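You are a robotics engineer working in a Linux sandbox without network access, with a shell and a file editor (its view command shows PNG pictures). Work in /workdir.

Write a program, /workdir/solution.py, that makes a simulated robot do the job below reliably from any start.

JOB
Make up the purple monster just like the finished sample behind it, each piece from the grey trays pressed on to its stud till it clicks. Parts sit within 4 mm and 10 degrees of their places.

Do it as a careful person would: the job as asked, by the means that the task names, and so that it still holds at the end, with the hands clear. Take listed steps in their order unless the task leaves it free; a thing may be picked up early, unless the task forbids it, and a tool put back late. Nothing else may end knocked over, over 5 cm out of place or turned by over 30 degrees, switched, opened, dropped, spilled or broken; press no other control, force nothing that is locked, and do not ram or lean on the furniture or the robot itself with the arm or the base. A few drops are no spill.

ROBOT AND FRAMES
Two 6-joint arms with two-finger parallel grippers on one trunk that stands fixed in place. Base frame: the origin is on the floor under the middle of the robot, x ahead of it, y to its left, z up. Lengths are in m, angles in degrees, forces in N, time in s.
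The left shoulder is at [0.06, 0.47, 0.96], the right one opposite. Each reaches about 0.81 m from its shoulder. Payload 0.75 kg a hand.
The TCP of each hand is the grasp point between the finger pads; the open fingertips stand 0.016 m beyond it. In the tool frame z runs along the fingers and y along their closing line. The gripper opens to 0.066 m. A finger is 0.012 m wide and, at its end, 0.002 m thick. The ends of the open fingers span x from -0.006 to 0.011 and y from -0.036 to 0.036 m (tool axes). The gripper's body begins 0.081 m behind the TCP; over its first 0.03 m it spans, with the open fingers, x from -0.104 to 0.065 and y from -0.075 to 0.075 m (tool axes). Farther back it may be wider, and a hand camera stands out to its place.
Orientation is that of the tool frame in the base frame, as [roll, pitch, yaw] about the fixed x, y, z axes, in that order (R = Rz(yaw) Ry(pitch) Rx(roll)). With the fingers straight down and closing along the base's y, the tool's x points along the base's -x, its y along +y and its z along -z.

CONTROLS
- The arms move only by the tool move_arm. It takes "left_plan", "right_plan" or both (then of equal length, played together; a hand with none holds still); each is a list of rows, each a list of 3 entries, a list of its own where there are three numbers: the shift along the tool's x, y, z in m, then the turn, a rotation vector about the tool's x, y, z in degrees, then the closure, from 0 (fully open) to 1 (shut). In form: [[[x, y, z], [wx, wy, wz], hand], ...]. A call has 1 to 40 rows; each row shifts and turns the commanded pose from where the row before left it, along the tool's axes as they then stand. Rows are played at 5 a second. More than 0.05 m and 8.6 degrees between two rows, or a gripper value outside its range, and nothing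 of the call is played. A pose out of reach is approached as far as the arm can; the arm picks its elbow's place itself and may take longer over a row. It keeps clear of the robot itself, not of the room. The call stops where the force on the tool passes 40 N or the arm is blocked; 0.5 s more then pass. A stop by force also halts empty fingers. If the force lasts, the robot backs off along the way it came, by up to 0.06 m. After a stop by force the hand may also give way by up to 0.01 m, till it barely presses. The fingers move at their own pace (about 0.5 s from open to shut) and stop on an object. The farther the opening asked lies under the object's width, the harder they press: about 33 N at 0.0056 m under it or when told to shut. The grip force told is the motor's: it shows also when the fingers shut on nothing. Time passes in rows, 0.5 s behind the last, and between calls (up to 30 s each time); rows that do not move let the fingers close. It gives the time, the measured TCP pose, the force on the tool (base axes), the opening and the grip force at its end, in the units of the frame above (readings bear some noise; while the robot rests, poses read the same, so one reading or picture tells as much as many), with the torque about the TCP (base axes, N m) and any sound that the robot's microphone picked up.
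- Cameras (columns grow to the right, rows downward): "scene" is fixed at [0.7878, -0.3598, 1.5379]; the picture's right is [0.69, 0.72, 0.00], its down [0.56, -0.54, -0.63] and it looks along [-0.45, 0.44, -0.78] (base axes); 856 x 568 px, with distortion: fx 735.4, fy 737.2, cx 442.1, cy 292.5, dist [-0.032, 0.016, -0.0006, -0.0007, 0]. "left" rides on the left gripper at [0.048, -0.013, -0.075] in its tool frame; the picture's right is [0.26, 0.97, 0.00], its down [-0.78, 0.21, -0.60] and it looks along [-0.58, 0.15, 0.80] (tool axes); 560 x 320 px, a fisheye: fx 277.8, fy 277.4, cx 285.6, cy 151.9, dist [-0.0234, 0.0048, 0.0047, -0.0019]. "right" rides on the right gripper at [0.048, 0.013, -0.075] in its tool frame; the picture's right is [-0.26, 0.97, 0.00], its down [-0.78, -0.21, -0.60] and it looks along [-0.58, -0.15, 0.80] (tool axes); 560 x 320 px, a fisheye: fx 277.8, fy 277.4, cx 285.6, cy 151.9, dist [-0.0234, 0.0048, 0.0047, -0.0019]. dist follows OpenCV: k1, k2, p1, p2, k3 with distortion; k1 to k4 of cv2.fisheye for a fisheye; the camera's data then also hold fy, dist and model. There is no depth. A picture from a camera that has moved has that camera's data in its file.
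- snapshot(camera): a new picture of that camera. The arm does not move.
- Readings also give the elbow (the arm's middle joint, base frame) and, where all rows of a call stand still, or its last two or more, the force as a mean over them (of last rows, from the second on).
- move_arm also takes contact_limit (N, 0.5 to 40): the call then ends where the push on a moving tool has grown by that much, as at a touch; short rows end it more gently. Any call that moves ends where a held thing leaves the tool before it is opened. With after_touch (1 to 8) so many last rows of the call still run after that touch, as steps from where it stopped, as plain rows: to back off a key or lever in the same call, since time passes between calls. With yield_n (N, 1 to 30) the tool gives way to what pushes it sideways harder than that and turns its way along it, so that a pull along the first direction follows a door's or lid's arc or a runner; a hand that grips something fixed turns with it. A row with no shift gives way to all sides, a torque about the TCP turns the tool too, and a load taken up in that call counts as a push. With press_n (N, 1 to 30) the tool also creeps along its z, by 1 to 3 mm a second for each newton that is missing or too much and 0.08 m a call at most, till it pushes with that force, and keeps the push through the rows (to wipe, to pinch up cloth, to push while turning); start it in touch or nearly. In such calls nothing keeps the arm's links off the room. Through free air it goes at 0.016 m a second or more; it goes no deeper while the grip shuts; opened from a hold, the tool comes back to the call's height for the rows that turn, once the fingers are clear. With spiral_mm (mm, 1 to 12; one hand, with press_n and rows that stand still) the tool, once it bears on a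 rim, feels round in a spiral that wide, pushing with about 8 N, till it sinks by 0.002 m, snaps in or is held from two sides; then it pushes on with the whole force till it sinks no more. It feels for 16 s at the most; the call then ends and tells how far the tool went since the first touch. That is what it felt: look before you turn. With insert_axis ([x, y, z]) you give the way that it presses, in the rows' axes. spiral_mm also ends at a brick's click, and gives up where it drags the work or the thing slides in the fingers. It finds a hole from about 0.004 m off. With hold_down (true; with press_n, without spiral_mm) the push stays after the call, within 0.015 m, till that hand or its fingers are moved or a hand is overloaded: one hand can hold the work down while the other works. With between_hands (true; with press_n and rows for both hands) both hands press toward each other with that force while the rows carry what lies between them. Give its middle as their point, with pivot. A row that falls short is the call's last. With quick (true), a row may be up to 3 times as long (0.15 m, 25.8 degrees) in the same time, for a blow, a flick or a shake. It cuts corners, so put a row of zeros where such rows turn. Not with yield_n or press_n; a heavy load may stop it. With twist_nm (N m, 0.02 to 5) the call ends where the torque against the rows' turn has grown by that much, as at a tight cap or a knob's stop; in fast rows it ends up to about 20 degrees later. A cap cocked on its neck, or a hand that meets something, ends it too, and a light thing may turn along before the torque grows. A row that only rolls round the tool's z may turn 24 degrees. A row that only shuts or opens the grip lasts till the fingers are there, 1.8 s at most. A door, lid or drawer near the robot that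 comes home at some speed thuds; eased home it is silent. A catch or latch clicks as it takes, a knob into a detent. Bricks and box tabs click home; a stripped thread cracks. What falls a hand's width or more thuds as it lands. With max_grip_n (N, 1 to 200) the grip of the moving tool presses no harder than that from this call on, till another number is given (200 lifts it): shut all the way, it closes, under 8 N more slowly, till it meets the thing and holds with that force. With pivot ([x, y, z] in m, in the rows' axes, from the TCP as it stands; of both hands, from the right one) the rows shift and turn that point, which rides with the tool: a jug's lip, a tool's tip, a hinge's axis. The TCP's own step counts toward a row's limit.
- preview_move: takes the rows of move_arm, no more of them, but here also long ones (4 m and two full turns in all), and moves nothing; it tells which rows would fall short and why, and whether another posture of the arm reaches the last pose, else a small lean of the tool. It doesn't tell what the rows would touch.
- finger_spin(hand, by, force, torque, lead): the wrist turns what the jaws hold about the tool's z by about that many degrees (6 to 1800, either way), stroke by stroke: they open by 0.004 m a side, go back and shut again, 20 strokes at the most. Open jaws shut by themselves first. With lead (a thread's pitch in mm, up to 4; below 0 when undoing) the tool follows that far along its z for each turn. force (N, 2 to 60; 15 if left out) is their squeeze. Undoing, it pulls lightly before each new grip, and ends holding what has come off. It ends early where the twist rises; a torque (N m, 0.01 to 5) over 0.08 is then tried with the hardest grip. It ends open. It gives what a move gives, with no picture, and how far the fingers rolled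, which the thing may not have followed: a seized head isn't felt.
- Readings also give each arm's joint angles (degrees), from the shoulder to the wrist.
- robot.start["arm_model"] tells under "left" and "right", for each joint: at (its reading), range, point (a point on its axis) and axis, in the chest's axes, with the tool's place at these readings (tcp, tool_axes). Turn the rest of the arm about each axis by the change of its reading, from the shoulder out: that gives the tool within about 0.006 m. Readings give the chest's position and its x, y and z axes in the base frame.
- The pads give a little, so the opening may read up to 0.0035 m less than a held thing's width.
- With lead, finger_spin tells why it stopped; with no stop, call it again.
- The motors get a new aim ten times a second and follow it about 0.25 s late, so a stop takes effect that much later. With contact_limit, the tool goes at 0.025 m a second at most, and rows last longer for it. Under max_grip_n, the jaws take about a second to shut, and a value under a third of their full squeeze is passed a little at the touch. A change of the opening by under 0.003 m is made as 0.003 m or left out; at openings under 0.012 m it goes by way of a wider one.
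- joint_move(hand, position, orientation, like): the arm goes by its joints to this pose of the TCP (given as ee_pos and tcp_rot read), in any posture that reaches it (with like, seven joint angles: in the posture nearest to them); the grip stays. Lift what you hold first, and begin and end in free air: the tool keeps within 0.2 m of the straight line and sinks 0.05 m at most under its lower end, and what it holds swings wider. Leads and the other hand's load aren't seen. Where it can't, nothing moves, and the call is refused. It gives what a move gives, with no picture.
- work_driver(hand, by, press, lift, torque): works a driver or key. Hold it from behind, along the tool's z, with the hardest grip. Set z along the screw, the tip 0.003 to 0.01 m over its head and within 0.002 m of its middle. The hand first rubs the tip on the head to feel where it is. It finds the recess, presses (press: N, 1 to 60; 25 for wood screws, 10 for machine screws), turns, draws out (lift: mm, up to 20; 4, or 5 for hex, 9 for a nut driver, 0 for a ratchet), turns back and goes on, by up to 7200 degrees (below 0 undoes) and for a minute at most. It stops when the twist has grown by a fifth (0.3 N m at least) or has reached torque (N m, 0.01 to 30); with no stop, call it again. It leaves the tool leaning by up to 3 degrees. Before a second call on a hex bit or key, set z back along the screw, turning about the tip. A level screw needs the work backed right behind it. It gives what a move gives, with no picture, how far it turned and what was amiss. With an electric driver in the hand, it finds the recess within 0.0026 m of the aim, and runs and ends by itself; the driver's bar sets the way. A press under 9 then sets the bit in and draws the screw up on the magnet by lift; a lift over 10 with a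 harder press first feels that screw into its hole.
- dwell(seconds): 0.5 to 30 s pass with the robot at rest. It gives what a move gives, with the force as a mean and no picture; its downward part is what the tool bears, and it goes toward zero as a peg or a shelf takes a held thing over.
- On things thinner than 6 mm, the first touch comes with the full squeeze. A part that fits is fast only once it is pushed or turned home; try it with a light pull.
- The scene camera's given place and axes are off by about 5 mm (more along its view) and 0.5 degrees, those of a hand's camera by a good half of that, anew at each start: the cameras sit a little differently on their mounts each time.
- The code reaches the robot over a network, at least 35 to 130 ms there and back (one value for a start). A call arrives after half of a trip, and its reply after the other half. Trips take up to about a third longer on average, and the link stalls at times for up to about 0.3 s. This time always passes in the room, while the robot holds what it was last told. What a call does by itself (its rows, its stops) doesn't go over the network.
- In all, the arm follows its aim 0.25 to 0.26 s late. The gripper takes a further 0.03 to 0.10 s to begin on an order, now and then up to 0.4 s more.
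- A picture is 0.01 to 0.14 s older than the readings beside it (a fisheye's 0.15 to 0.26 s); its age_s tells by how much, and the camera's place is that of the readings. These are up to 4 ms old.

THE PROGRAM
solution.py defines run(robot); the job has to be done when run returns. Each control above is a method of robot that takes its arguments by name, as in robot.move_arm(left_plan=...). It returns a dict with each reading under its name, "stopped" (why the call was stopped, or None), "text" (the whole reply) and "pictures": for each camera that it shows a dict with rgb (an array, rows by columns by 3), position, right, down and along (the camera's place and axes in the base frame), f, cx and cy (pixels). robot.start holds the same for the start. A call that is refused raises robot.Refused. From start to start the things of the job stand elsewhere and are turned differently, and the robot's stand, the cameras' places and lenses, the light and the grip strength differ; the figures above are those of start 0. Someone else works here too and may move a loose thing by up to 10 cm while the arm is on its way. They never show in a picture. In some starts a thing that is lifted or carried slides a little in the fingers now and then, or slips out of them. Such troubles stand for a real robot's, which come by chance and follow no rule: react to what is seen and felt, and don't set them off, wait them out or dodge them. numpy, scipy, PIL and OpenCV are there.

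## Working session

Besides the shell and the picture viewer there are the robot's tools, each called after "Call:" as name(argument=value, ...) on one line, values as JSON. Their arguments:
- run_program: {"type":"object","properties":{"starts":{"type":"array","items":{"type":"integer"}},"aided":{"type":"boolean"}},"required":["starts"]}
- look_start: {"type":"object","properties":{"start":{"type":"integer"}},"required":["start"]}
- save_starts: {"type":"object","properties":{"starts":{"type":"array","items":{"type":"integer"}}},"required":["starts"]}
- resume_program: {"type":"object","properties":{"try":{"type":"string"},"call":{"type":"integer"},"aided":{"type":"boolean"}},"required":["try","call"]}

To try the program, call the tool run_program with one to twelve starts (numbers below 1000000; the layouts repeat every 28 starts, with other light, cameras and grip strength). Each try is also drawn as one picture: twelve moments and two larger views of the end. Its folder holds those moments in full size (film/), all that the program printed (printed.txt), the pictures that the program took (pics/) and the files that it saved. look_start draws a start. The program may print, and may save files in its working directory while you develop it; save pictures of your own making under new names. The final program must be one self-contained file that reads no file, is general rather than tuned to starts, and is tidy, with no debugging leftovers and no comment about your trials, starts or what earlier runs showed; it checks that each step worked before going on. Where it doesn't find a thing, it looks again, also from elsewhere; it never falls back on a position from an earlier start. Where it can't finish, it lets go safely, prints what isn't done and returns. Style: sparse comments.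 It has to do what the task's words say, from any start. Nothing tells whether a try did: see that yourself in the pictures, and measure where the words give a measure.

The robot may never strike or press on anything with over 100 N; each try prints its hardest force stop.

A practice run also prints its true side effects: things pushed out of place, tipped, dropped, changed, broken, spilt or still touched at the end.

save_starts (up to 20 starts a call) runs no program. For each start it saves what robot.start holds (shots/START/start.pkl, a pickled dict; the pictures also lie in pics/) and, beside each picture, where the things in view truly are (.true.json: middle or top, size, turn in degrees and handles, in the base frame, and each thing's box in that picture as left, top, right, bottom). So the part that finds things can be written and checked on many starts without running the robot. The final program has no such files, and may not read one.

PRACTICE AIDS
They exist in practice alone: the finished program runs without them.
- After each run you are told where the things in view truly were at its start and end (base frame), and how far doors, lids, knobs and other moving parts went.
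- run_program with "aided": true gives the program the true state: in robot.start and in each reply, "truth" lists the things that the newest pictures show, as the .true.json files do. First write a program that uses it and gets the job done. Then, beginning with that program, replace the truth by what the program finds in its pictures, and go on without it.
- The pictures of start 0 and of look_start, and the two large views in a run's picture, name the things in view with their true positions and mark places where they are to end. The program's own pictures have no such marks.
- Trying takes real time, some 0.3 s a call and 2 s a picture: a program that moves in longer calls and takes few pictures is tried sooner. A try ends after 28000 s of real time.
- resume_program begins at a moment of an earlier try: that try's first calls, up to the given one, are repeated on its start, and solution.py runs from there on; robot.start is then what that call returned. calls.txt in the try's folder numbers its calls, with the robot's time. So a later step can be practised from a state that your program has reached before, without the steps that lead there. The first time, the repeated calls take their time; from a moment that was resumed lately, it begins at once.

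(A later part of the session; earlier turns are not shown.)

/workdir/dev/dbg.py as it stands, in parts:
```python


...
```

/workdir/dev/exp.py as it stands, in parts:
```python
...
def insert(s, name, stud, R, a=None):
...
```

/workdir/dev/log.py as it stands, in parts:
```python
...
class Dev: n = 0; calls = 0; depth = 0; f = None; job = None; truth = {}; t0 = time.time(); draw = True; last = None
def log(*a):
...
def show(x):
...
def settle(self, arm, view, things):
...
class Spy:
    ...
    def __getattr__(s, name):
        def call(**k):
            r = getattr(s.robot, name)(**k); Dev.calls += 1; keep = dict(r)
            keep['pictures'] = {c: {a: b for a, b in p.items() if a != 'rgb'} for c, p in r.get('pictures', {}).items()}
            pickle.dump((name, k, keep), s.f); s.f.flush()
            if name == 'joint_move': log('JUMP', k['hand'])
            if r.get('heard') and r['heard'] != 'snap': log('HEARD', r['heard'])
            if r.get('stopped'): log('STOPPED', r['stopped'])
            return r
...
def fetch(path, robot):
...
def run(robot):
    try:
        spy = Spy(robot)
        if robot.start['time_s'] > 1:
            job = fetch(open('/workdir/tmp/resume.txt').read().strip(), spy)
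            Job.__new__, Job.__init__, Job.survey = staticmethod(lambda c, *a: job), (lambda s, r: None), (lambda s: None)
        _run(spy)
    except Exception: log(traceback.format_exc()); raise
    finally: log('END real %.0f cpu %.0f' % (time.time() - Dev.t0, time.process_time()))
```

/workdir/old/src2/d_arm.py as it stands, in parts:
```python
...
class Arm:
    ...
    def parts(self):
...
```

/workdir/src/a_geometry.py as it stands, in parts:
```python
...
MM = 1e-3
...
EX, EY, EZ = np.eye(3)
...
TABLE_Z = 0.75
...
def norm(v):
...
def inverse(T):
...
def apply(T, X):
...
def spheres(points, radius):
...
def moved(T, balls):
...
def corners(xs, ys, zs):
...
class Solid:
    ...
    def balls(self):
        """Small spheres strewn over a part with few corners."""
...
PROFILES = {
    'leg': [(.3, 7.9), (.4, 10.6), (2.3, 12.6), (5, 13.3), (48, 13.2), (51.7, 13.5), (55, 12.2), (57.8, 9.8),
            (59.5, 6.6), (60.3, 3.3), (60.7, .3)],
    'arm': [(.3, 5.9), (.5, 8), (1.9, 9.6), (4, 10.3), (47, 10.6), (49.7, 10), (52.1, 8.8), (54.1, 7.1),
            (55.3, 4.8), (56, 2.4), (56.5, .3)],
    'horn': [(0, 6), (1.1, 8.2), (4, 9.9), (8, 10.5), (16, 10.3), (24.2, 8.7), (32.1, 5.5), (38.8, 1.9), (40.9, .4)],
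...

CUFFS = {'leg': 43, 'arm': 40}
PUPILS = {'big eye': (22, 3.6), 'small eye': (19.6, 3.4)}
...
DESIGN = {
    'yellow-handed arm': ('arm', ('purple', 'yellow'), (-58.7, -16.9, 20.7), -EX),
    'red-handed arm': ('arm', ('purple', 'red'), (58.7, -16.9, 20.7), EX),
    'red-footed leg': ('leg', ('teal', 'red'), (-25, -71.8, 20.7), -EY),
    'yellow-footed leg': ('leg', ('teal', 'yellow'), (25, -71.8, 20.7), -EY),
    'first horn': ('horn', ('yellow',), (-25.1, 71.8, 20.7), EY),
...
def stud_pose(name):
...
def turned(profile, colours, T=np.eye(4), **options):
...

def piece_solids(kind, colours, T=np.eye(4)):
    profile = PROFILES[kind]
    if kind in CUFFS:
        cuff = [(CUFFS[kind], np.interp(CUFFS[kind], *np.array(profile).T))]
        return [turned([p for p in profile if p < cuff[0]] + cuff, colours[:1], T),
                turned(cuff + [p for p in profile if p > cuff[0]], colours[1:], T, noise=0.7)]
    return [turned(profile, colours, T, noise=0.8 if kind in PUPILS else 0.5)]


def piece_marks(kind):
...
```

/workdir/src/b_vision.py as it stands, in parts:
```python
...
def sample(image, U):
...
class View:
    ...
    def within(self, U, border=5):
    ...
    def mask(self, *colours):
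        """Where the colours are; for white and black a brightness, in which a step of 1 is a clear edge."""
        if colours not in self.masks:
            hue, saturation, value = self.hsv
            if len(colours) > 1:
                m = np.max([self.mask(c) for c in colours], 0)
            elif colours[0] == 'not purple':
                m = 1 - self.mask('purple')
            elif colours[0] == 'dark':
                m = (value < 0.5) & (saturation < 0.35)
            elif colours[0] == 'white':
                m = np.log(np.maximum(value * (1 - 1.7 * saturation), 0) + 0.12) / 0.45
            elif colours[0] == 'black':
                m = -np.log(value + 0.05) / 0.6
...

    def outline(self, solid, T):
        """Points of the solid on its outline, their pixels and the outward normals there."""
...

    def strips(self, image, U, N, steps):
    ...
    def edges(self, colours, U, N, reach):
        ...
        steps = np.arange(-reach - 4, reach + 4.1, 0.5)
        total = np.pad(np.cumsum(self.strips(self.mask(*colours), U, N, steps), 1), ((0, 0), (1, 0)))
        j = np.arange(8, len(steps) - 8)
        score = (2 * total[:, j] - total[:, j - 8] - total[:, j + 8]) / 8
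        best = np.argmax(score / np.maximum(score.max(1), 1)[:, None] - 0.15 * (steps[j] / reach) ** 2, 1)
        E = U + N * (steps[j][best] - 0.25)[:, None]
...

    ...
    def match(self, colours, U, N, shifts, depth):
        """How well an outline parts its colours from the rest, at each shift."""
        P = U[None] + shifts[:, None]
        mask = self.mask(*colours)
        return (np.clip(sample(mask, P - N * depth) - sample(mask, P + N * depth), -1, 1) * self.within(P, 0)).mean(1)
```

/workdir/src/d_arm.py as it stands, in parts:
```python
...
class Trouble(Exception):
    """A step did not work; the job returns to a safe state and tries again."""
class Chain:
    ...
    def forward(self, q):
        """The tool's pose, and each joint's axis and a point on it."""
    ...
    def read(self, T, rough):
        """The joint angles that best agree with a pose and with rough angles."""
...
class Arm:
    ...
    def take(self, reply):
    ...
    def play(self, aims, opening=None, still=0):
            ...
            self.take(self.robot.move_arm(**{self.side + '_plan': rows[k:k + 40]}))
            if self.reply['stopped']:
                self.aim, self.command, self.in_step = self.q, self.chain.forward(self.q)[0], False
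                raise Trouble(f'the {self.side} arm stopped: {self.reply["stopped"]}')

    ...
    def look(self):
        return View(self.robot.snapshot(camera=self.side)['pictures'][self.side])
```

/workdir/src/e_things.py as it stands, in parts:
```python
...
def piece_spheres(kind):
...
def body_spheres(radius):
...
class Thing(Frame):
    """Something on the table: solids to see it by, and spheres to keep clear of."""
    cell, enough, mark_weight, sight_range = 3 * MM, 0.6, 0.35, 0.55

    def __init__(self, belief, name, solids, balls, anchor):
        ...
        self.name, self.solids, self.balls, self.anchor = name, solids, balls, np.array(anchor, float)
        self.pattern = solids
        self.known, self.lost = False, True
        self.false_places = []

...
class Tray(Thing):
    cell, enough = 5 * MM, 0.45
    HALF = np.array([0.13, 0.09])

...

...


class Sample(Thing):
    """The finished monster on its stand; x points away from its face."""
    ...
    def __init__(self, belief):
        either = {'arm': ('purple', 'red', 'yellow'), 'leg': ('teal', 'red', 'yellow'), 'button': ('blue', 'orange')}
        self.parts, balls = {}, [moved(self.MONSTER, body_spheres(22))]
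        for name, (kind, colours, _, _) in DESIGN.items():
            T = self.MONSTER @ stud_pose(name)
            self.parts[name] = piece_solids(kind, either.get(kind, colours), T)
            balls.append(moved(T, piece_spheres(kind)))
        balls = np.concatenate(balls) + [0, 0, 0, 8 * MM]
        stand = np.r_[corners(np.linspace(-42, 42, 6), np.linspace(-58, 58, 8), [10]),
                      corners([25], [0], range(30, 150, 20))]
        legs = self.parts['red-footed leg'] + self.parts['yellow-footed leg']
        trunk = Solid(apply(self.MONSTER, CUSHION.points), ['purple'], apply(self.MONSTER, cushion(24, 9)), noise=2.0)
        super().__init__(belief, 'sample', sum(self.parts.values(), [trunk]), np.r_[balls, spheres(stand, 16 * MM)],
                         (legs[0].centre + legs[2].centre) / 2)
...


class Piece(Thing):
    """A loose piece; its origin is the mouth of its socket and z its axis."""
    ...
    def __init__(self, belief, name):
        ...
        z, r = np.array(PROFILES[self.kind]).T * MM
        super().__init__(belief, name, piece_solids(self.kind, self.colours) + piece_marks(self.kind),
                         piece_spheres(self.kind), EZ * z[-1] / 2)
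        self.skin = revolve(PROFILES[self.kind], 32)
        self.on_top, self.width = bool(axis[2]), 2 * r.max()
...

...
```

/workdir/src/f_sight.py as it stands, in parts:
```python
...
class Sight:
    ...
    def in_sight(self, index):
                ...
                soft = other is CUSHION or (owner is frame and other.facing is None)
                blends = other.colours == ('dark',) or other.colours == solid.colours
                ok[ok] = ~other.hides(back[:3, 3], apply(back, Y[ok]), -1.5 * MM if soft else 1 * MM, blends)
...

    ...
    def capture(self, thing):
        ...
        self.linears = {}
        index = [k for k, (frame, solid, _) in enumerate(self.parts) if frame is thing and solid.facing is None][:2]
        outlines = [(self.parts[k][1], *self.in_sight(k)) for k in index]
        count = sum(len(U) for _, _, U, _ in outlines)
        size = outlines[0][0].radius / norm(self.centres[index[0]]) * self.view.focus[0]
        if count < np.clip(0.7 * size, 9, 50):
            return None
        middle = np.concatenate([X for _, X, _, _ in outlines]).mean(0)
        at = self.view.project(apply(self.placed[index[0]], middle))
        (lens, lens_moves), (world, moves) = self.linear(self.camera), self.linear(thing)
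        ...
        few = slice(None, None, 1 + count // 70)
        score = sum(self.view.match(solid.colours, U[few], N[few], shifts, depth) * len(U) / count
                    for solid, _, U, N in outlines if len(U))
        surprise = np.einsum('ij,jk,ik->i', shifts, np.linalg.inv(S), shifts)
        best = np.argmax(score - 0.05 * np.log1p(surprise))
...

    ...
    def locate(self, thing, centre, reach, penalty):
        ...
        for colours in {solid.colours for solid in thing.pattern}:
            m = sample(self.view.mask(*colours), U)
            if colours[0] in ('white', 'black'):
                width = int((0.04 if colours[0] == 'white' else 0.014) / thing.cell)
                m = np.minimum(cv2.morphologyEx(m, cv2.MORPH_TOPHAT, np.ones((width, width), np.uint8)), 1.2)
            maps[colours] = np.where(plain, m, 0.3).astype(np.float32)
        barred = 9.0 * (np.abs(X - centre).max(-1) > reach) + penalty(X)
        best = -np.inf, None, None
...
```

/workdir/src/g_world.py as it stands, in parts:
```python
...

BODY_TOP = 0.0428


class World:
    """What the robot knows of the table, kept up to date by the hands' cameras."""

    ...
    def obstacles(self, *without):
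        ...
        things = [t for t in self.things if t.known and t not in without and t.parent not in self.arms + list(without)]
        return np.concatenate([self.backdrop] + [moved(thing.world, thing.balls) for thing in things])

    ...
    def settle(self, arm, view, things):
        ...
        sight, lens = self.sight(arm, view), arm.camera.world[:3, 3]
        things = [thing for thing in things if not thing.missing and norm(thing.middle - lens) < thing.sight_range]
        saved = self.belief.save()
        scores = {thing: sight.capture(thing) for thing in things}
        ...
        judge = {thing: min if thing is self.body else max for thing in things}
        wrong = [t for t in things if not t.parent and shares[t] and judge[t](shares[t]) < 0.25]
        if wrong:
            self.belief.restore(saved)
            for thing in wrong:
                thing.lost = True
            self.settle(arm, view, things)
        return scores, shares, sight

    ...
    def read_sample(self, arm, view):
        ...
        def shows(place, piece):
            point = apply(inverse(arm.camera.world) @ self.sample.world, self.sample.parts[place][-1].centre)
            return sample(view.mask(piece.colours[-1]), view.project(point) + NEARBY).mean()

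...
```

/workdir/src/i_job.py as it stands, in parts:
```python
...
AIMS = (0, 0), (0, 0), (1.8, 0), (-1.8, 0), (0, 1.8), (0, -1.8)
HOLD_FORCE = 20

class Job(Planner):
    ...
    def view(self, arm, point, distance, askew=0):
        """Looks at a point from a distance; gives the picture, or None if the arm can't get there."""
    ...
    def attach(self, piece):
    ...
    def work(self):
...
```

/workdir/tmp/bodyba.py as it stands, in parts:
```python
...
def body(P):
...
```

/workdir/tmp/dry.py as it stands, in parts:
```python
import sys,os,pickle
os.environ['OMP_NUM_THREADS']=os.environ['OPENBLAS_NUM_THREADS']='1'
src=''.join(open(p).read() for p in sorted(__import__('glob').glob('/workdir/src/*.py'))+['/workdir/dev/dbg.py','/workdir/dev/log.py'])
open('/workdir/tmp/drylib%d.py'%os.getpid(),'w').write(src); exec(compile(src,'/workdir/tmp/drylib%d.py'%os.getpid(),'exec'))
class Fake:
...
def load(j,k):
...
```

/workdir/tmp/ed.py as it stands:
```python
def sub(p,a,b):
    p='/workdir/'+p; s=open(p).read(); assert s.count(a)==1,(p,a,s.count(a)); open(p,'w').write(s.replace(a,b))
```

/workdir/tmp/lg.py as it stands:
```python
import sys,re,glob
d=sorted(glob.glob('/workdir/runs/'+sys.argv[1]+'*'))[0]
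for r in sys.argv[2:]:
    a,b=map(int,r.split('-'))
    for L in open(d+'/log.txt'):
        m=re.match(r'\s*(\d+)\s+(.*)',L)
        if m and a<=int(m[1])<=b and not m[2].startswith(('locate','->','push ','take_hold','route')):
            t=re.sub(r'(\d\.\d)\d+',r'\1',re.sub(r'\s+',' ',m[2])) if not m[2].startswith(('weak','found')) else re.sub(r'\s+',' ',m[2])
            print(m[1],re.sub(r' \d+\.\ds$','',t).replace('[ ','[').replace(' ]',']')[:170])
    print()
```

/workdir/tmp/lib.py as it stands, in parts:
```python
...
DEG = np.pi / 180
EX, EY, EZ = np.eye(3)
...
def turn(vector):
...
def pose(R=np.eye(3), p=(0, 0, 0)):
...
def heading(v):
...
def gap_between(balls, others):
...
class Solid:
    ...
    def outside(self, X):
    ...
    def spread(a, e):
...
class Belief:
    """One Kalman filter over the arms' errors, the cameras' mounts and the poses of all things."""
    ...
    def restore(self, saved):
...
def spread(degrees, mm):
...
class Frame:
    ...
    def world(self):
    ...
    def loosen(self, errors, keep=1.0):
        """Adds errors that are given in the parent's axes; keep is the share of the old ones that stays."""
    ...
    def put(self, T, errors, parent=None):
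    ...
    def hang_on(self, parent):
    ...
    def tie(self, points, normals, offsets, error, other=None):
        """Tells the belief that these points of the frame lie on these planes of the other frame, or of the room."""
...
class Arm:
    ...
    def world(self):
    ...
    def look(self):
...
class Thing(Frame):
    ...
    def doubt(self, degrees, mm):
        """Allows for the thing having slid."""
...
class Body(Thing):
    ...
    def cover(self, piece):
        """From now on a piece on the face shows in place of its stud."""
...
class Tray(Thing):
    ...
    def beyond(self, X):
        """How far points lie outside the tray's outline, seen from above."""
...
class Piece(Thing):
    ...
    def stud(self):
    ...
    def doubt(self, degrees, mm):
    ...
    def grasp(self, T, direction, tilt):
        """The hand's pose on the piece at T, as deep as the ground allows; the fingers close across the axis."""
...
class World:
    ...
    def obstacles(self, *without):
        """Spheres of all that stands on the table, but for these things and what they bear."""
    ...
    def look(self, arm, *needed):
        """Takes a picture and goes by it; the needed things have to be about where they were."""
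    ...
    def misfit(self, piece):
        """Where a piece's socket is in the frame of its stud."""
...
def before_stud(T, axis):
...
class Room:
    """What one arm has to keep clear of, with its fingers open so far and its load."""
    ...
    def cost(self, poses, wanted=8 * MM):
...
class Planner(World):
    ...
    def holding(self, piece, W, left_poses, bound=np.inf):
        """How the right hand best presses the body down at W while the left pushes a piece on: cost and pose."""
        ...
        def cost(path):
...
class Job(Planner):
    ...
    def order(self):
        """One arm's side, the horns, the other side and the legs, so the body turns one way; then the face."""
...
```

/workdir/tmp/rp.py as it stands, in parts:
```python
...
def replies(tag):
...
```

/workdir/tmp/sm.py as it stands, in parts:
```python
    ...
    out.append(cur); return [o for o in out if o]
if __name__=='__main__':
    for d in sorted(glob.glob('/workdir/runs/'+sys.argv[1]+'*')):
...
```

```bash
cd /workdir/tmp; python - <<'E'
from ed import sub
# limbs: one outline, two-coloured pattern
sub('src/a_geometry.py',"CUFFS = {'leg': 43, 'arm': 40}","CUFFS = {'leg': 42, 'arm': 37}")
sub('src/a_geometry.py','''def piece_solids(kind, colours, T=np.eye(4)):
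    profile = PROFILES[kind]
    if kind in CUFFS:
        cuff = [(CUFFS[kind], np.interp(CUFFS[kind], *np.array(profile).T))]
        return [turned([p for p in profile if p < cuff[0]] + cuff, colours[:1], T),
                turned(cuff + [p for p in profile if p > cuff[0]], colours[1:], T, noise=0.7)]
    return [turned(profile, colours, T, noise=0.8 if kind in PUPILS else 0.5)]
''','''def piece_solid(kind, colours, T=np.eye(4)):
    return turned(PROFILES[kind], colours, T, noise=0.8 if kind in PUPILS else 0.5)


def limb_halves(kind, colours, T=np.eye(4)):
    profile = PROFILES[kind]
    cuff = [(CUFFS[kind], np.interp(CUFFS[kind], *np.array(profile).T))]
    return [turned([p for p in profile if p < cuff[0]] + cuff, colours[:1], T),
            turned(cuff + [p for p in profile if p > cuff[0]], colours[1:], T)]
''')
sub('src/e_things.py','''        self.parts, balls = {}, [moved(self.MONSTER, body_spheres(22))]
        for name, (kind, colours, _, _) in DESIGN.items():
            T = self.MONSTER @ stud_pose(name)
            self.parts[name] = piece_solids(kind, either.get(kind, colours), T)
            balls.append(moved(T, piece_spheres(kind)))
''','''        solids, legs, balls = [], [], [moved(self.MONSTER, body_spheres(22))]
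        for name, (kind, colours, _, _) in DESIGN.items():
            T = self.MONSTER @ stud_pose(name)
            solids.append(piece_solid(kind, either.get(kind, colours), T))
            legs += limb_halves(kind, either[kind], T) if kind == 'leg' else []
            balls.append(moved(T, piece_spheres(kind)))
''')
sub('src/e_things.py',"        legs = self.parts['red-footed leg'] + self.parts['yellow-footed leg']\n","")
sub('src/e_things.py',"sum(self.parts.values(), [trunk])","[trunk] + solids")
sub('src/e_things.py',"piece_solids(self.kind, self.colours) + piece_marks(self.kind),\n                         piece_spheres(self.kind), EZ * z[-1] / 2)\n",
 "[piece_solid(self.kind, self.colours)] + piece_marks(self.kind),\n                         piece_spheres(self.kind), EZ * z[-1] / 2)\n        if self.kind in CUFFS:\n            self.pattern = limb_halves(self.kind, self.colours) + self.solids[1:]\n")
sub('src/g_world.py',"            point = apply(inverse(arm.camera.world) @ self.sample.world, self.sample.parts[place][-1].centre)\n",
 "            tip = apply(Sample.MONSTER @ stud_pose(place), 1.7 * piece.anchor)\n            point = apply(inverse(arm.camera.world) @ self.sample.world, tip)\n")
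sub('src/f_sight.py',"other.colours == ('dark',) or other.colours == solid.colours","other.colours == ('dark',) or other.colours[:1] == solid.colours[:1]")
# pale field
sub('src/b_vision.py','''            elif colours[0] == 'black':''','''            elif colours[0] == 'pale':
                red, _, blue = cv2.split(self.rgb + 0.03)
                m = np.where((saturation < 0.3) & (value > 0.2), np.clip(np.log(blue / red), -0.5, 0.1), -0.5) / 0.2
            elif colours[0] == 'black':''')
sub('src/b_vision.py','''"""Where the colours are; for white and black a brightness, in which a step of 1 is a clear edge."""''','''"""Where the colours are; for white, pale and black a measure in which a step of 1 is a clear edge."""''')
sub('src/b_vision.py','''    def outline(self''','''    def fields(self, colours):
        """The masks that may show an edge of these colours: white in the shade is only paler than the table."""
        return [self.mask(*colours)] + ([self.mask('pale')] if colours == ('white',) else [])

    def outline(self''')
sub('src/b_vision.py','''        total = np.pad(np.cumsum(self.strips(self.mask(*colours), U, N, steps), 1), ((0, 0), (1, 0)))
        j = np.arange(8, len(steps) - 8)
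        score = (2 * total[:, j] - total[:, j - 8] - total[:, j + 8]) / 8
''','''        total = np.cumsum([self.strips(field, U, N, steps) for field in self.fields(colours)], -1)
        total, j = np.pad(total, ((0, 0), (0, 0), (1, 0))), np.arange(8, len(steps) - 8)
        score = (2 * total[..., j] - total[..., j - 8] - total[..., j + 8]).max(0) / 8
''')
sub('src/b_vision.py','''        mask = self.mask(*colours)
        return (np.clip(sample(mask, P - N * depth) - sample(mask, P + N * depth), -1, 1) * self.within(P, 0)).mean(1)''',
'''        step = np.max([sample(field, P - N * depth) - sample(field, P + N * depth) for field in self.fields(colours)], 0)
        return (np.clip(step, -1, 1) * self.within(P, 0)).mean(1)''')
sub('src/f_sight.py','''            m = sample(self.view.mask(*colours), U)
            if colours[0] in ('white', 'black'):
                width = int((0.04 if colours[0] == 'white' else 0.014) / thing.cell)
                m = np.minimum(cv2.morphologyEx(m, cv2.MORPH_TOPHAT, np.ones((width, width), np.uint8)), 1.2)
            maps[colours] = np.where(plain, m, 0.3).astype(np.float32)
''','''            layers = [sample(field, U) for field in self.view.fields(colours)]
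            if colours[0] in ('white', 'black'):
                box = np.ones((int((0.04 if colours[0] == 'white' else 0.014) / thing.cell),) * 2, np.uint8)
                layers = [np.minimum(cv2.morphologyEx(layer, cv2.MORPH_TOPHAT, box), 1.2) for layer in layers]
            maps[colours] = np.where(plain, np.max(layers, 0), 0.3).astype(np.float32)
''')
sub('src/f_sight.py','''        index = [k for k, (frame, solid, _) in enumerate(self.parts) if frame is thing and solid.facing is None][:2]
''','''        index = [k for k, (frame, solid, _) in enumerate(self.parts) if frame is thing and solid in thing.tokens]
''')
sub('src/f_sight.py','''        middle = np.concatenate([X for _, X, _, _ in outlines]).mean(0)
''','''        outlines = [outline for outline in outlines if len(outline[1]) >= 6]
        middle = np.concatenate([X for _, X, _, _ in outlines]).mean(0)
''')
sub('src/f_sight.py','''        score = sum(self.view.match(solid.colours, U[few], N[few], shifts, depth) * len(U) / count
                    for solid, _, U, N in outlines if len(U))
''','''        score = np.mean([self.view.match(solid.colours, U[few], N[few], shifts, min(depth, 2 + len(U) / 12))
                         for solid, _, U, N in outlines], 0)
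''')
sub('src/f_sight.py',"if count < np.clip(0.7 * size, 9, 50):","if count < np.clip(0.7 * size, 12, 50):")
sub('src/e_things.py',"        self.pattern = solids\n","        self.pattern = solids\n        self.tokens = solids[:1] + [solid for solid in solids if solid.colours == ('black',)]\n")
# trays only from afar; poor fits of held pieces are dropped
sub('src/e_things.py',"cell, enough, mark_weight, sight_range = 3 * MM, 0.6, 0.35, 0.55","cell, enough, mark_weight, sight_range, least_height = 3 * MM, 0.6, 0.35, 0.55, 0")
sub('src/e_things.py',"    cell, enough = 5 * MM, 0.45\n","    cell, enough, least_height = 5 * MM, 0.45, 0.2\n")
sub('src/g_world.py',"        things = [thing for thing in things if not thing.missing and norm(thing.middle - lens) < thing.sight_range]\n",
"        things = [t for t in things if not t.missing and norm(t.middle - lens) < t.sight_range\n                  and lens[2] > TABLE_Z + t.least_height]\n")
sub('src/g_world.py','''        wrong = [t for t in things if not t.parent and shares[t] and judge[t](shares[t]) < 0.25]
        if wrong:
            self.belief.restore(saved)
            for thing in wrong:
                thing.lost = True
            self.settle(arm, view, things)
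''','''        wrong = [thing for thing in things if shares[thing] and judge[thing](shares[thing]) < 0.25]
        if wrong:
            self.belief.restore(saved)
            for thing in wrong:
                thing.lost = not thing.parent
            self.settle(arm, view, [thing for thing in things if thing not in wrong])
''')
# the robot's deck
sub('src/g_world.py',"BODY_TOP = 0.0428\n","""BODY_TOP = 0.0428
# The front of the deck that the arms stand on, with room for a hand that is aimed deeper than it goes.
DECK = np.r_[spheres(corners([160], range(-640, 641, 20), (775, 805, 835)), 0.022),
             spheres(corners((100, 30), range(-640, 641, 40), [815]), 0.045)]
""")
sub('src/g_world.py',"np.concatenate([self.backdrop] +","np.concatenate([DECK, self.backdrop] +")
sub('src/d_arm.py','''            if self.reply['stopped']:
                self.aim, self.command, self.in_step = self.q, self.chain.forward(self.q)[0], False
                raise Trouble(f'the {self.side} arm stopped: {self.reply["stopped"]}')''','''            fault = self.reply['stopped'] or ('out of reach' in self.reply['text'] and 'out of reach')
            if fault:
                self.aim, self.command, self.in_step = self.q, self.chain.forward(self.q)[0], False
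                raise Trouble(f'the {self.side} arm stopped: {fault}')''')
sub('src/i_job.py',"HOLD_FORCE = 20","HOLD_FORCE = 25")
E
cat > replay.py <<'E'
"""replay.py RUN from_call to_call : feeds the recorded replies to the present code (log in tmp/rep/)"""
import sys,os,glob
os.environ['OMP_NUM_THREADS']=os.environ['OPENBLAS_NUM_THREADS']='1'
sys.path.insert(0,'/workdir/tmp'); from rp import replies
src=''.join(open(p).read() for p in sorted(glob.glob('/workdir/src/*.py'))+['/workdir/dev/dbg.py','/workdir/dev/log.py'])
lib='/workdir/tmp/replib.py'; open(lib,'w').write(src); exec(compile(src,lib,'exec'))
def recorded(tag):
    d,start,R=replies(tag); pics=[p for p in sorted(glob.glob(d+'/pics/*.png'),key=lambda p:int(os.path.basename(p).split('_')[0])) if not os.path.basename(p).startswith('000')]; it=iter(pics)
    for n,k,r in R:
        for c in r['pictures']: r['pictures'][c]['path']=next(it)
    return d,start,R
def picture(r):
    p=dict(list(r['pictures'].values())[0]); p['rgb']=cv2.imread(p['path'])[:,:,::-1]; return p
class Over(BaseException): pass
class Tape:
    Refused=type('Refused',(Exception,),{})
    def __init__(s,start,R,end): s.start,s.R,s.end=start,R,end
    def __getattr__(s,name):
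        def call(**k):
            if Dev.calls>=min(s.end,len(s.R)): raise Over
            if name!='snapshot' and s.R[Dev.calls][0]=='snapshot':
                return [r for n,_,r in s.R[:Dev.calls] if n!='snapshot'][-1]
            while name=='snapshot' and s.R[Dev.calls][0]!='snapshot':
                for a in Dev.job.arms:
                    if a.side+'_plan' in s.R[Dev.calls][1] or s.R[Dev.calls][1].get('hand')==a.side: a.take(s.R[Dev.calls][2])
                Dev.calls+=1
            n,_,r=s.R[Dev.calls]; Dev.calls+=1; r=dict(r)
            if n=='snapshot':
                if k['camera'] not in r['pictures']: log('DIVERGED'); raise Over
                r['pictures']={k['camera']:picture(r)}
            return r
        return call
if __name__=='__main__':
    d,start,R=recorded(sys.argv[1]); a,b=int(sys.argv[2]),int(sys.argv[3]); os.makedirs('/workdir/runs/rep',exist_ok=True); os.chdir('/workdir/runs/rep')
    tape=Tape(start,R,b)
    try:
        if a==0: Job(tape).work()
        else:
            j=fetch(d+'/state%04d.pkl'%a,tape); name=[l for l in open(d+'/log.txt') if l.split()[:2]==[str(a),'advance']][-1].split(None,2)[2].strip()
            for t in j.pieces:
                f=Piece(Belief(),t.name); t.solids,t.pattern,t.tokens=f.solids,f.pattern,f.tokens
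            for t in j.things[:4]: t.tokens=t.solids[:1]
            j.attach([p for p in j.pieces if p.name==name][0])
    except Over: pass
E
python replay.py 020 29 68; python lg.py rep 44-68; python replay.py 020 975 1004;  python lg.py rep 975-1004
```

```text
red-handed arm: the fingers missed the red-handed arm
red-handed arm: the red-handed arm is not where it was
45 look 16 left <300 555 833 h-7 t1> tool 3.7 0.3 body 0.2 0.0
47 look 17 left <298 555 798 h-7 t0> tool 0.4 0.1 body 0.1 -0.0
51 arrive [-4.4 0.5 39.7] 3
51 TROUBLE the fingers missed the red-handed arm
51 recover
51 advance red-handed arm
51 present red-handed arm
51 station [red-handed arm second ear]
51 pick left red-handed arm [-0.1 0]
52 weak: red-handed arm 0.68 [0.13 0.]
52 LOST ['red-handed arm']
52 look 18 left <297 555 813 h-7 t0> tool 0.9 0.0 body 0.3 -0.0
52 TROUBLE the red-handed arm is not where it was
52 recover
53 advance red-handed arm
53 find red-handed arm
54 look 19 left <395 233 830 h90 t4> tool 0.8 0.1 body 0.6 0.0
56 DIVERGED
56 look 20 left <396 233 830 h90 t4> tool 0.0 0.0 body 0.0 0.0

first small eye: the fingers missed the first small eye
first small eye: the first small eye is not where it was
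975 advance first small eye
975 pick left first small eye [-2.6 0.3]
977 look 207 left <254 -97 836 h-71 t10> tool 0.2 0.0 body 0.1 -0.0
979 look 208 left <256 -100 802 h-71 t10> tool 0.0 0.0 body 0.0 0.0
982 arrive [-0.5 -0.2 -0.0] 2
984 TROUBLE the fingers missed the first small eye
984 recover
985 advance first small eye
985 pick left first small eye [-2.6 0.3]
986 weak: first small eye 0.43 [0.]
986 LOST ['first small eye']
986 look 209 left <256 -98 819 h-71 t10> tool 0.0 0.0 body 0.0 0.0
986 TROUBLE the first small eye is not where it was
986 recover
987 advance first small eye
987 find first small eye
988 DIVERGED
988 look 210 right <268 -450 941 h-0 t0> tool 0.0 0.0 body 0.0 0.0
```

```bash
cd /workdir/tmp; df -h /workdir | tail -1; du -sh ../runs/020_start3; python - <<'E'
s=open('replay.py').read()
s=s[:s.index('class Over')]+'''class Tape:
    def snapshot(s,camera): return {'pictures':{camera:s.pic}}
def refresh(j):
    new=Job(type('R',(),{'start':start}))
    for t,f in zip(j.things,new.things):
        for a in ('solids','tokens')+(('pattern',) if isinstance(t,Piece) else ()): setattr(t,a,getattr(f,a))
        for a in vars(f): vars(t).setdefault(a,getattr(f,a))
    for a in vars(new): vars(j).setdefault(a,getattr(new,a))
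def play(j,tape,R,a,b):
    for c in range(a,min(b,len(R))):
        n,k,r=R[c]; Dev.calls=c+1
        if n=='snapshot':
            tape.pic=picture(r)
            try: j.look(getattr(j,k['camera']))
            except Trouble as e: log('TROUBLE',e)
            continue
        arm=[x for x in j.arms if x.side+'_plan' in k or k.get('hand')==x.side][0]; arm.take(r)
        if n!='move_arm': continue
        g=k[arm.side+'_plan'][-1][2]
        if g==1 and not arm.load and arm.width>.003:
            t=j.body if arm.width<.009 else min([p for p in j.pieces if not p.fixed and p.known],key=lambda p:norm(p.middle-arm.world[:3,3])); t.hang_on(arm); arm.load=t
            if t is not j.body: t.loosen(spread(np.array([3,1,3]),np.array([.4,2,.4]))); t.tie(np.array([np.zeros(3),2*t.anchor]),[EY,EY],0,.15*MM,arm)
        if arm.clicked: arm.load.fixed=True; log('pushed',j.misfit(arm.load)/MM,'snap')
        if g<1 and arm.load:
            t=arm.load; arm.load=None; t.hang_on(j.body if getattr(t,'fixed',0) else None)
            if t is j.body: W=t.world; t.put(pose(turn(EZ*heading(W[:3,0])),[*W[:2,3],TABLE_Z]),spread(6*EZ,3*(EX+EY)))
            elif t.fixed:
                t.put(t.stud,spread(1,.5),j.body); j.body.doubt(2,2)
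                if t.on_top: j.body.cover(t)
            else: t.loosen(spread(2,1))
if __name__=='__main__':
    d,start,R=recorded(sys.argv[1]); os.makedirs('/workdir/runs/rep',exist_ok=True); os.chdir('/workdir/runs/rep'); tape=Tape()
    for span in sys.argv[2:]:
        a,b=map(int,span.split('-')); a=max(c for c in [int(p[-8:-4]) for p in glob.glob(d+'/state*.pkl')] if c<=a)
        j=fetch(d+'/state%04d.pkl'%a,tape); refresh(j); play(j,tape,R,a,b)
'''
open('replay.py','w').write(s)
E
python replay.py 020 29-68 975-1034; python lg.py rep 44-68 975-1034
```

```text
/dev/vda        252G  2.1G   80G   3% /
100M	../runs/020_start3
45 look 16 left <300 554 833 h-7 t1> tool 4.0 0.3 body 0.3 0.0
47 look 17 left <298 555 798 h-7 t1> tool 0.3 0.1 body 0.1 -0.0
52 look 18 left <297 555 812 h-7 t0> tool 0.8 0.1 body 0.1 0.0 held [0.0 0.2 -1.5] 1.0 misfit [-34.9 120.3 370.9]
54 look 19 left <395 233 830 h90 t4> tool 0.9 0.1 body 0.5 0.1 held [0.0 0.0 -0.2] 0.5 misfit [-53.7 1.4 24.8]
56 look 20 right <394 81 855 h59 t39> tool 0.8 0.3 body 0.6 0.2
61 look 21 left <397 227 784 h91 t3> tool 0.6 0.1 body 0.3 -0.1 held [-0. -0.0 -0.1] 0.6 misfit [-8.5 -1.8 17.3]
66 look 22 left <395 223 776 h92 t4> tool 0.1 0.0 body 0.1 -0.1 held [-0.1 -0.0 -0.0] 0.1 misfit [-0.5 0.4 13.5]
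68 look 23 left <395 223 777 h91 t5> tool 0.1 0.1 body 0.1 -0.1 held [-0.0 -0. 0.0] 1.0 misfit [-1.4 0.2 14.0]

977 look 207 left <254 -97 836 h-71 t10> tool 0.2 0.0 body 0.1 -0.0
979 look 208 left <256 -100 802 h-71 t10> tool 0.0 0.0 body 0.0 0.0
986 weak: first small eye 0.69 [0.37 0.77]
986 look 209 left <256 -98 819 h-71 t10> tool 0.0 0.0 body 0.0 -0.0 held [-0.4 -0.0 -0.1] 2.5 misfit [104.6 243.7 3.8]
988 look 210 left <336 154 858 h-3 t10> tool 0.5 0.3 body 0.4 -0.4 held [0.1 -0.0 -0.1] 0.7 misfit [0.9 -0.2 42.9]
990 weak: body 0.95 [0.48]
990 look 211 left <356 151 830 h-3 t37> tool 1.1 0.4 body 0.2 -0.0 held [0.1 -0.0 -0.0] 0.6 misfit [-27.7 6.5 17.5]
995 look 212 left <353 153 815 h-3 t32> tool 0.4 0.1 body 0.4 -0.1 held [0.0 -0.0 -0.0] 0.1 misfit [-22.9 4.2 2.3]
1000 look 213 left <347 154 818 h-3 t23> tool 0.4 0.1 body 0.3 -0.3 held [0.1 0. -0.1] 0.7 misfit [-13.9 2.6 3.9]
1004 look 214 left <344 154 819 h-4 t22> tool 0.8 0.1 body 1.3 -0.4 held [0.1 0. -0.1] 0.7 misfit [-12.6 1.9 4.8]
1015 weak: first small eye 0.85 [0.63 0.09]
1015 look 215 left <343 158 812 h-4 t21> tool 2.6 0.3 body 2.9 -0.8 held [-0.3 -0.0 -0.9] 1.4 misfit [-14.4 -2.1 -0.8]
1020 look 216 left <335 154 819 h-6 t24> tool 0.5 0.2 body 0.4 -0.2 held [-0.0 -0.0 -1.0] 1.5 misfit [-7.6 1.6 7.4]
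1025 weak: first small eye 0.88 [0.39 0.7]
1025 look 217 left <335 154 819 h-5 t22> tool 0.2 0.1 body 0.1 0.1 held [0.0 -0.0 -0.5] 1.5 misfit [-6.2 1.5 7.3]
1030 weak: first small eye 0.90 [0.44 0.77]
1030 look 218 left <332 156 816 h-6 t19> tool 0.9 0.3 body 1.2 2.0 held [0.0 -0.0 -0.2] 0.9 misfit [-0.8 -0.3 4.4]
1034 pushed [-3.4 0.3 1.0] snap
```

```bash
cd /workdir/tmp; (timeout 500 python dry.py 1 11 5 3 > dryA.log 2>&1 &) ; timeout 500 python dry.py 12 2 21 22 23 > dryB.log 2>&1; cat dryA.log dryB.log | cut -c1-300; for k in 1 12; do grep -A1 'station' dry$k.txt | grep -v '^--' | head -12 | cut -c1-120; done
```

```text
1 left over ['yellow-handed arm', 'red-footed leg', 'yellow-footed leg', 'first ear'] drags 2 relays 2 right 0 56s {'yellow-handed arm: there is no room to work on the body': 10, 'first ear: there is no room to work on the body': 10, 'red-footed leg: there is no room to work on the body': 10, 'yello
11 left over ['first horn', 'second horn', 'first ear', 'second ear'] drags 3 relays 22 right 2 89s {'first horn: there is no room to work on the body': 10, 'second horn: there is no room to work on the body': 10}
5 left over ['second ear'] drags 4 relays 11 right 5 60s {}
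12 left over ['red-handed arm', 'red-footed leg', 'yellow-footed leg', 'second ear'] drags 2 relays 4 right 0 54s {'red-handed arm: there is no room to work on the body': 10, 'second ear: there is no room to work on the body': 10, 'red-footed leg: there is no room to work on the body': 10, 'yellow-f
2 left over ['first horn'] drags 4 relays 3 right 2 64s {'first horn: no hand can take the first horn': 10}
21 left over [] drags 4 relays 3 right 6 46s {}
22 left over [] drags 4 relays 6 right 1 42s {}
23 left over [] drags 4 relays 1 right 0 32s {}
   0   station [red-handed arm second ear]
   0    -> <430 220 750 h75 t0> 1.1s
  11   station [red-handed arm second ear]
  11  route red-handed arm
  31   station [second ear]
  31  route second ear
  46   station [second ear]
  46  route second ear
  66   station [first horn second horn]
  66    -> <420 240 750 h-30 t0> 1.4s
  77   station [first horn second horn]
  77  route first horn
   0   station [yellow-handed arm first ear]
   0    -> <460 170 750 h-90 t0> 1.4s
  11   station [yellow-handed arm first ear]
  11  route yellow-handed arm
  31   station [first ear]
  31  route first ear
  46   station [first ear]
  46  route first ear
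  66   station [first horn second horn]
  66    -> <460 180 750 h0 t0> 1.5s
  77   station [first horn second horn]
  77  route first horn
```

```bash
cd /workdir/tmp; cat > top.py <<'E'
import sys
from dry import *
def top(j,extra=(),title=''):
    im=np.full((380,640,3),255,np.uint8); s=.6
    P=lambda p:(int((.72-p[1])*1000*s),int((.76-p[0])*1000*s))
    for b in j.backdrop: cv2.circle(im,P(b),int(b[3]*1000*s),(225,225,225),1)
    for b in DECK: cv2.circle(im,P(b),int(b[3]*1000*s),(150,150,150),1)
    for t in j.things:
        col=(0,150,0) if isinstance(t,Piece) else (200,0,150) if t is j.body else (0,0,0)
        for b in moved(t.world,t.balls): cv2.circle(im,P(b),int(b[3]*1000*s),col if b[2]-b[3]<.79 else (200,200,255),1)
    cv2.polylines(im,[np.array([P(p) for p in j.field.points[:len(j.field.points)//2]])],True,(255,150,0))
    for r in (.6,.7,.8): cv2.circle(im,P(j.right.shoulder),int(r*1000*s),(0,160,255),1)
    for B in extra:
        for b in B: cv2.circle(im,P(b),int(b[3]*1000*s),(0,0,255),1)
    cv2.putText(im,title,(5,20),0,.6,(0,0,0)); return im
def until(k,name):
    Dev.f=open('/dev/null','w'); j=Job(Fake(k)); load(j,k)
    for p in j.order():
        if p.name==name: return j,p
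        j.attach(p)
if __name__=='__main__':
    ims=[]
    for k,n in ((1,'yellow-handed arm'),(12,'red-handed arm'),(11,'first horn'),(2,'first horn')):
        j,p=until(k,n); ims.append(top(j,title=f'{k} {n}')); pickle.dump(None,open('/dev/null','wb'))
    cv2.imwrite('z.png',np.vstack([np.hstack(ims[:2]),np.hstack(ims[2:])]))
E
sed -i 's/^os.remove.*$/import atexit; atexit.register(os.remove,"\/workdir\/tmp\/drylib%d.py"%os.getpid())/' dry.py; python top.py | sort | uniq -c
```

```text
(no output)
```

View /workdir/tmp/z.png

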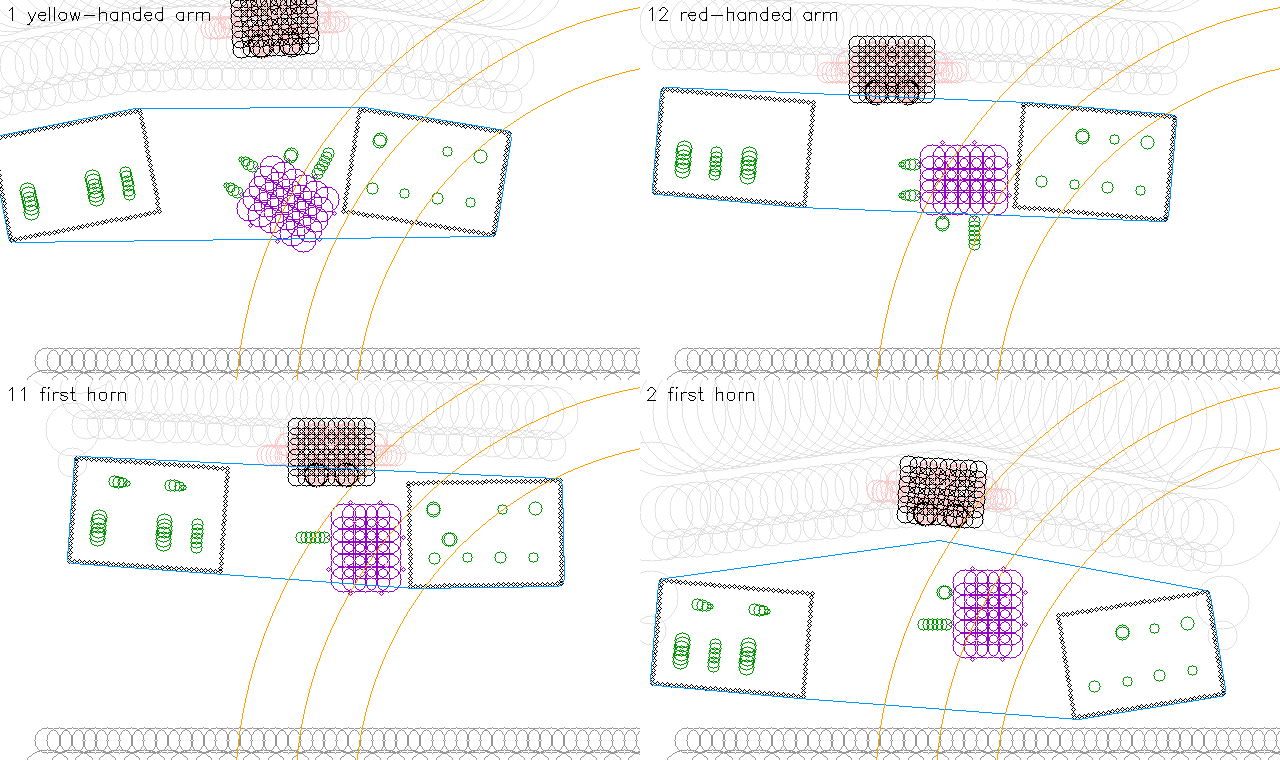

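```bash
cd /workdir/tmp; cat > t5.py <<'E'
from top import *
k,n=int(sys.argv[1]),sys.argv[2]
j,p=until(k,n); pieces=[q for q in j.pieces if not q.fixed and q.stud[:3,2]@p.stud[:3,2]>.9]
axis,standing=p.stud[:3,2],j.obstacles(j.body)
coming=[moved(q.stud@pose(p=gap*EZ),q.balls) for q in pieces for gap in (0,.012)]
balls=j.outline(pose(),np.concatenate([j.body.balls]+coming))
places=corners(range(200,650,10),range(-200,600,10),[750]); places=places[(j.field.outside(places)<-.03)&np.all([t.beyond(places)>.06 for t in j.trays],0)]
for facing in range(0,181,15):
    Ws=[pose(turn(EZ*(facing*DEG-heading(axis))),X) for X in places if X[1]<.45]
    Ws=[W for W in Ws if gap_between(moved(W,balls),standing)>.004]
    for lim in (-.03,-.05):
        V=sorted([W for W in Ws if j.field.outside(W[:3,3])<lim],key=lambda W:norm((W[:3,3]-j.right.shoulder)[:2]))
        if not V: continue
        W=V[0]; room=Room(j.left,pieces[0].width+8*MM,j.obstacles(j.body),j.outline(W,j.body.core)); o=[]
        for q in pieces:
            S=W@q.stud; T=q.grasp(S,heading(S[:3,2]),0); poses=T,before_stud(T,S[:3,2]); o+=['%.1f/%.1f'%(room.cost(poses),j.holding(q,W,poses)[0])]
        print(facing,lim,show(W),'%.3f'%norm((W[:3,3]-j.right.shoulder)[:2]),*o,end=' | ')
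    print()
E
python t5.py 1 'yellow-handed arm' > a.txt & python t5.py 12 'red-handed arm'; wait; echo; cat a.txt; python t5.py 11 'first horn'
```

```text
0 -0.03 <440 180 750 h0 t0> 0.753 inf/3.8 inf/12.6 | 0 -0.05 <460 180 750 h0 t0> 0.763 inf/3.2 inf/7.0 | 
15 -0.03 <440 190 750 h15 t0> 0.762 inf/2.1 inf/3.4 | 15 -0.05 <460 180 750 h15 t0> 0.763 inf/1.9 inf/3.4 | 
30 -0.03 <440 190 750 h30 t0> 0.762 inf/2.5 inf/3.9 | 30 -0.05 <460 190 750 h30 t0> 0.772 inf/2.5 inf/3.9 | 
45 -0.03 <440 190 750 h45 t0> 0.762 inf/2.3 inf/3.0 | 45 -0.05 <460 190 750 h45 t0> 0.772 inf/2.3 inf/4.4 | 
60 -0.03 <440 200 750 h60 t0> 0.770 inf/2.2 0.1/2.7 | 60 -0.05 <460 210 750 h60 t0> 0.789 inf/3.6 0.1/3.9 | 
75 -0.03 <440 220 750 h75 t0> 0.788 0.1/4.3 0.1/3.4 | 75 -0.05 <460 220 750 h75 t0> 0.798 inf/inf 0.1/inf | 
90 -0.03 <450 210 750 h90 t0> 0.784 0.2/4.5 0.2/3.4 | 90 -0.05 <460 210 750 h90 t0> 0.789 0.2/6.4 0.2/3.5 | 
105 -0.03 <440 200 750 h105 t0> 0.770 0.4/4.0 0.4/3.5 | 105 -0.05 <460 200 750 h105 t0> 0.780 0.3/6.2 0.4/4.0 | 
120 -0.03 <440 190 750 h120 t0> 0.762 0.6/5.8 0.7/2.8 | 120 -0.05 <460 190 750 h120 t0> 0.772 0.6/10.9 0.7/2.6 | 
135 -0.03 <440 190 750 h135 t0> 0.762 0.9/10.1 inf/2.1 | 135 -0.05 <460 190 750 h135 t0> 0.772 0.9/inf inf/2.0 | 
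150 -0.03 <440 210 750 h150 t0> 0.779 inf/inf inf/1.7 | 150 -0.05 <460 200 750 h150 t0> 0.780 inf/inf inf/1.8 | 
165 -0.03 <440 210 750 h165 t0> 0.779 0.8/inf 0.6/inf | 165 -0.05 <460 210 750 h165 t0> 0.789 0.8/inf 0.7/inf | 
180 -0.03 <440 210 750 h180 t0> 0.779 0.5/inf 0.4/inf | 180 -0.05 <460 200 750 h180 t0> 0.780 0.5/inf 0.4/inf | 

0 -0.03 <410 250 750 h180 t0> 0.801 0.0/inf 0.0/4.5 | 0 -0.05 <420 250 750 h180 t0> 0.805 9.9/inf 0.0/11.9 | 
15 -0.03 <400 260 750 h-165 t0> 0.805 0.0/inf 0.0/4.4 | 15 -0.05 <420 260 750 h-165 t0> 0.814 7.8/inf 8.3/5.7 | 
30 -0.03 <400 250 750 h-150 t0> 0.796 0.0/inf 0.0/3.4 | 30 -0.05 <420 250 750 h-150 t0> 0.805 0.0/inf 5.2/3.5 | 
45 -0.03 <400 240 750 h-135 t0> 0.787 0.0/4.4 0.0/3.5 | 45 -0.05 <420 240 750 h-135 t0> 0.796 0.0/inf 0.0/4.1 | 
60 -0.03 <400 240 750 h-120 t0> 0.787 0.1/3.8 0.1/2.6 | 60 -0.05 <420 250 750 h-120 t0> 0.805 0.0/inf 0.1/inf | 
75 -0.03 <420 240 750 h-105 t0> 0.796 0.1/4.0 0.1/inf | 75 -0.05 <420 240 750 h-105 t0> 0.796 0.1/4.0 0.1/inf | 
90 -0.03 <400 240 750 h-90 t0> 0.787 0.2/2.6 0.2/inf | 90 -0.05 <420 270 750 h-90 t0> 0.823 0.2/inf 0.2/inf | 
105 -0.03 <400 270 750 h-75 t0> 0.814 0.3/inf 0.3/inf | 105 -0.05 <420 270 750 h-75 t0> 0.823 0.3/inf 0.3/inf | 
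120 -0.03 <400 260 750 h-60 t0> 0.805 0.6/5.4 0.5/inf | 120 -0.05 <420 260 750 h-60 t0> 0.814 0.5/inf 0.5/inf | 
135 -0.03 <400 240 750 h-45 t0> 0.787 inf/3.7 0.8/inf | 135 -0.05 <420 240 750 h-45 t0> 0.796 0.9/inf 0.8/inf | 
150 -0.03 <400 240 750 h-30 t0> 0.787 inf/5.7 inf/inf | 150 -0.05 <420 240 750 h-30 t0> 0.796 inf/inf inf/inf | 
165 -0.03 <410 230 750 h-15 t0> 0.783 0.7/inf 0.8/inf | 165 -0.05 <420 230 750 h-15 t0> 0.787 0.7/inf 0.8/inf | 
180 -0.03 <400 230 750 h-0 t0> 0.778 0.4/inf 0.5/inf | 180 -0.05 <420 230 750 h-0 t0> 0.787 0.4/inf 0.5/inf | 
0 -0.03 <460 270 750 h-90 t0> 0.841 inf/inf inf/inf | 0 -0.05 <490 280 750 h-90 t0> 0.865 inf/inf inf/inf | 
15 -0.03 <460 240 750 h-75 t0> 0.815 inf/inf inf/4.6 | 15 -0.05 <480 250 750 h-75 t0> 0.834 inf/inf inf/inf | 
30 -0.03 <460 150 750 h-60 t0> 0.738 inf/2.1 inf/1.8 | 30 -0.05 <480 220 750 h-60 t0> 0.808 inf/inf inf/4.9 | 
45 -0.03 <460 140 750 h-45 t0> 0.729 inf/1.7 inf/1.5 | 45 -0.05 <480 190 750 h-45 t0> 0.782 inf/2.2 inf/2.3 | 
60 -0.03 <450 130 750 h-30 t0> 0.716 0.1/1.4 inf/2.1 | 60 -0.05 <470 130 750 h-30 t0> 0.727 0.1/1.4 inf/2.1 | 
75 -0.03 <450 130 750 h-15 t0> 0.716 0.2/3.5 1.1/1.8 | 75 -0.05 <470 130 750 h-15 t0> 0.727 0.2/1.9 inf/1.9 | 
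90 -0.03 <450 120 750 h0 t0> 0.707 0.3/2.2 0.3/2.7 | 
105 -0.03 <450 130 750 h15 t0> 0.716 0.5/5.9 0.4/2.5 | 
120 -0.03 <450 130 750 h30 t0> 0.716 0.8/2.3 0.7/6.6 | 120 -0.05 <480 220 750 h30 t0> 0.808 0.6/5.7 0.5/inf | 
135 -0.03 <450 130 750 h45 t0> 0.716 inf/0.7 inf/1.3 | 135 -0.05 <470 130 750 h45 t0> 0.727 inf/1.2 inf/1.9 | 
150 -0.03 <450 130 750 h60 t0> 0.716 0.9/3.9 inf/1.8 | 150 -0.05 <470 130 750 h60 t0> 0.727 0.9/5.8 inf/3.2 | 
165 -0.03 <450 120 750 h75 t0> 0.707 0.5/3.1 0.6/7.3 | 165 -0.05 <470 120 750 h75 t0> 0.718 0.6/3.0 0.6/12.1 | 
180 -0.03 <450 110 750 h90 t0> 0.699 0.3/inf 0.4/11.7 | 180 -0.05 <470 110 750 h90 t0> 0.710 0.3/inf 0.4/inf | 
```

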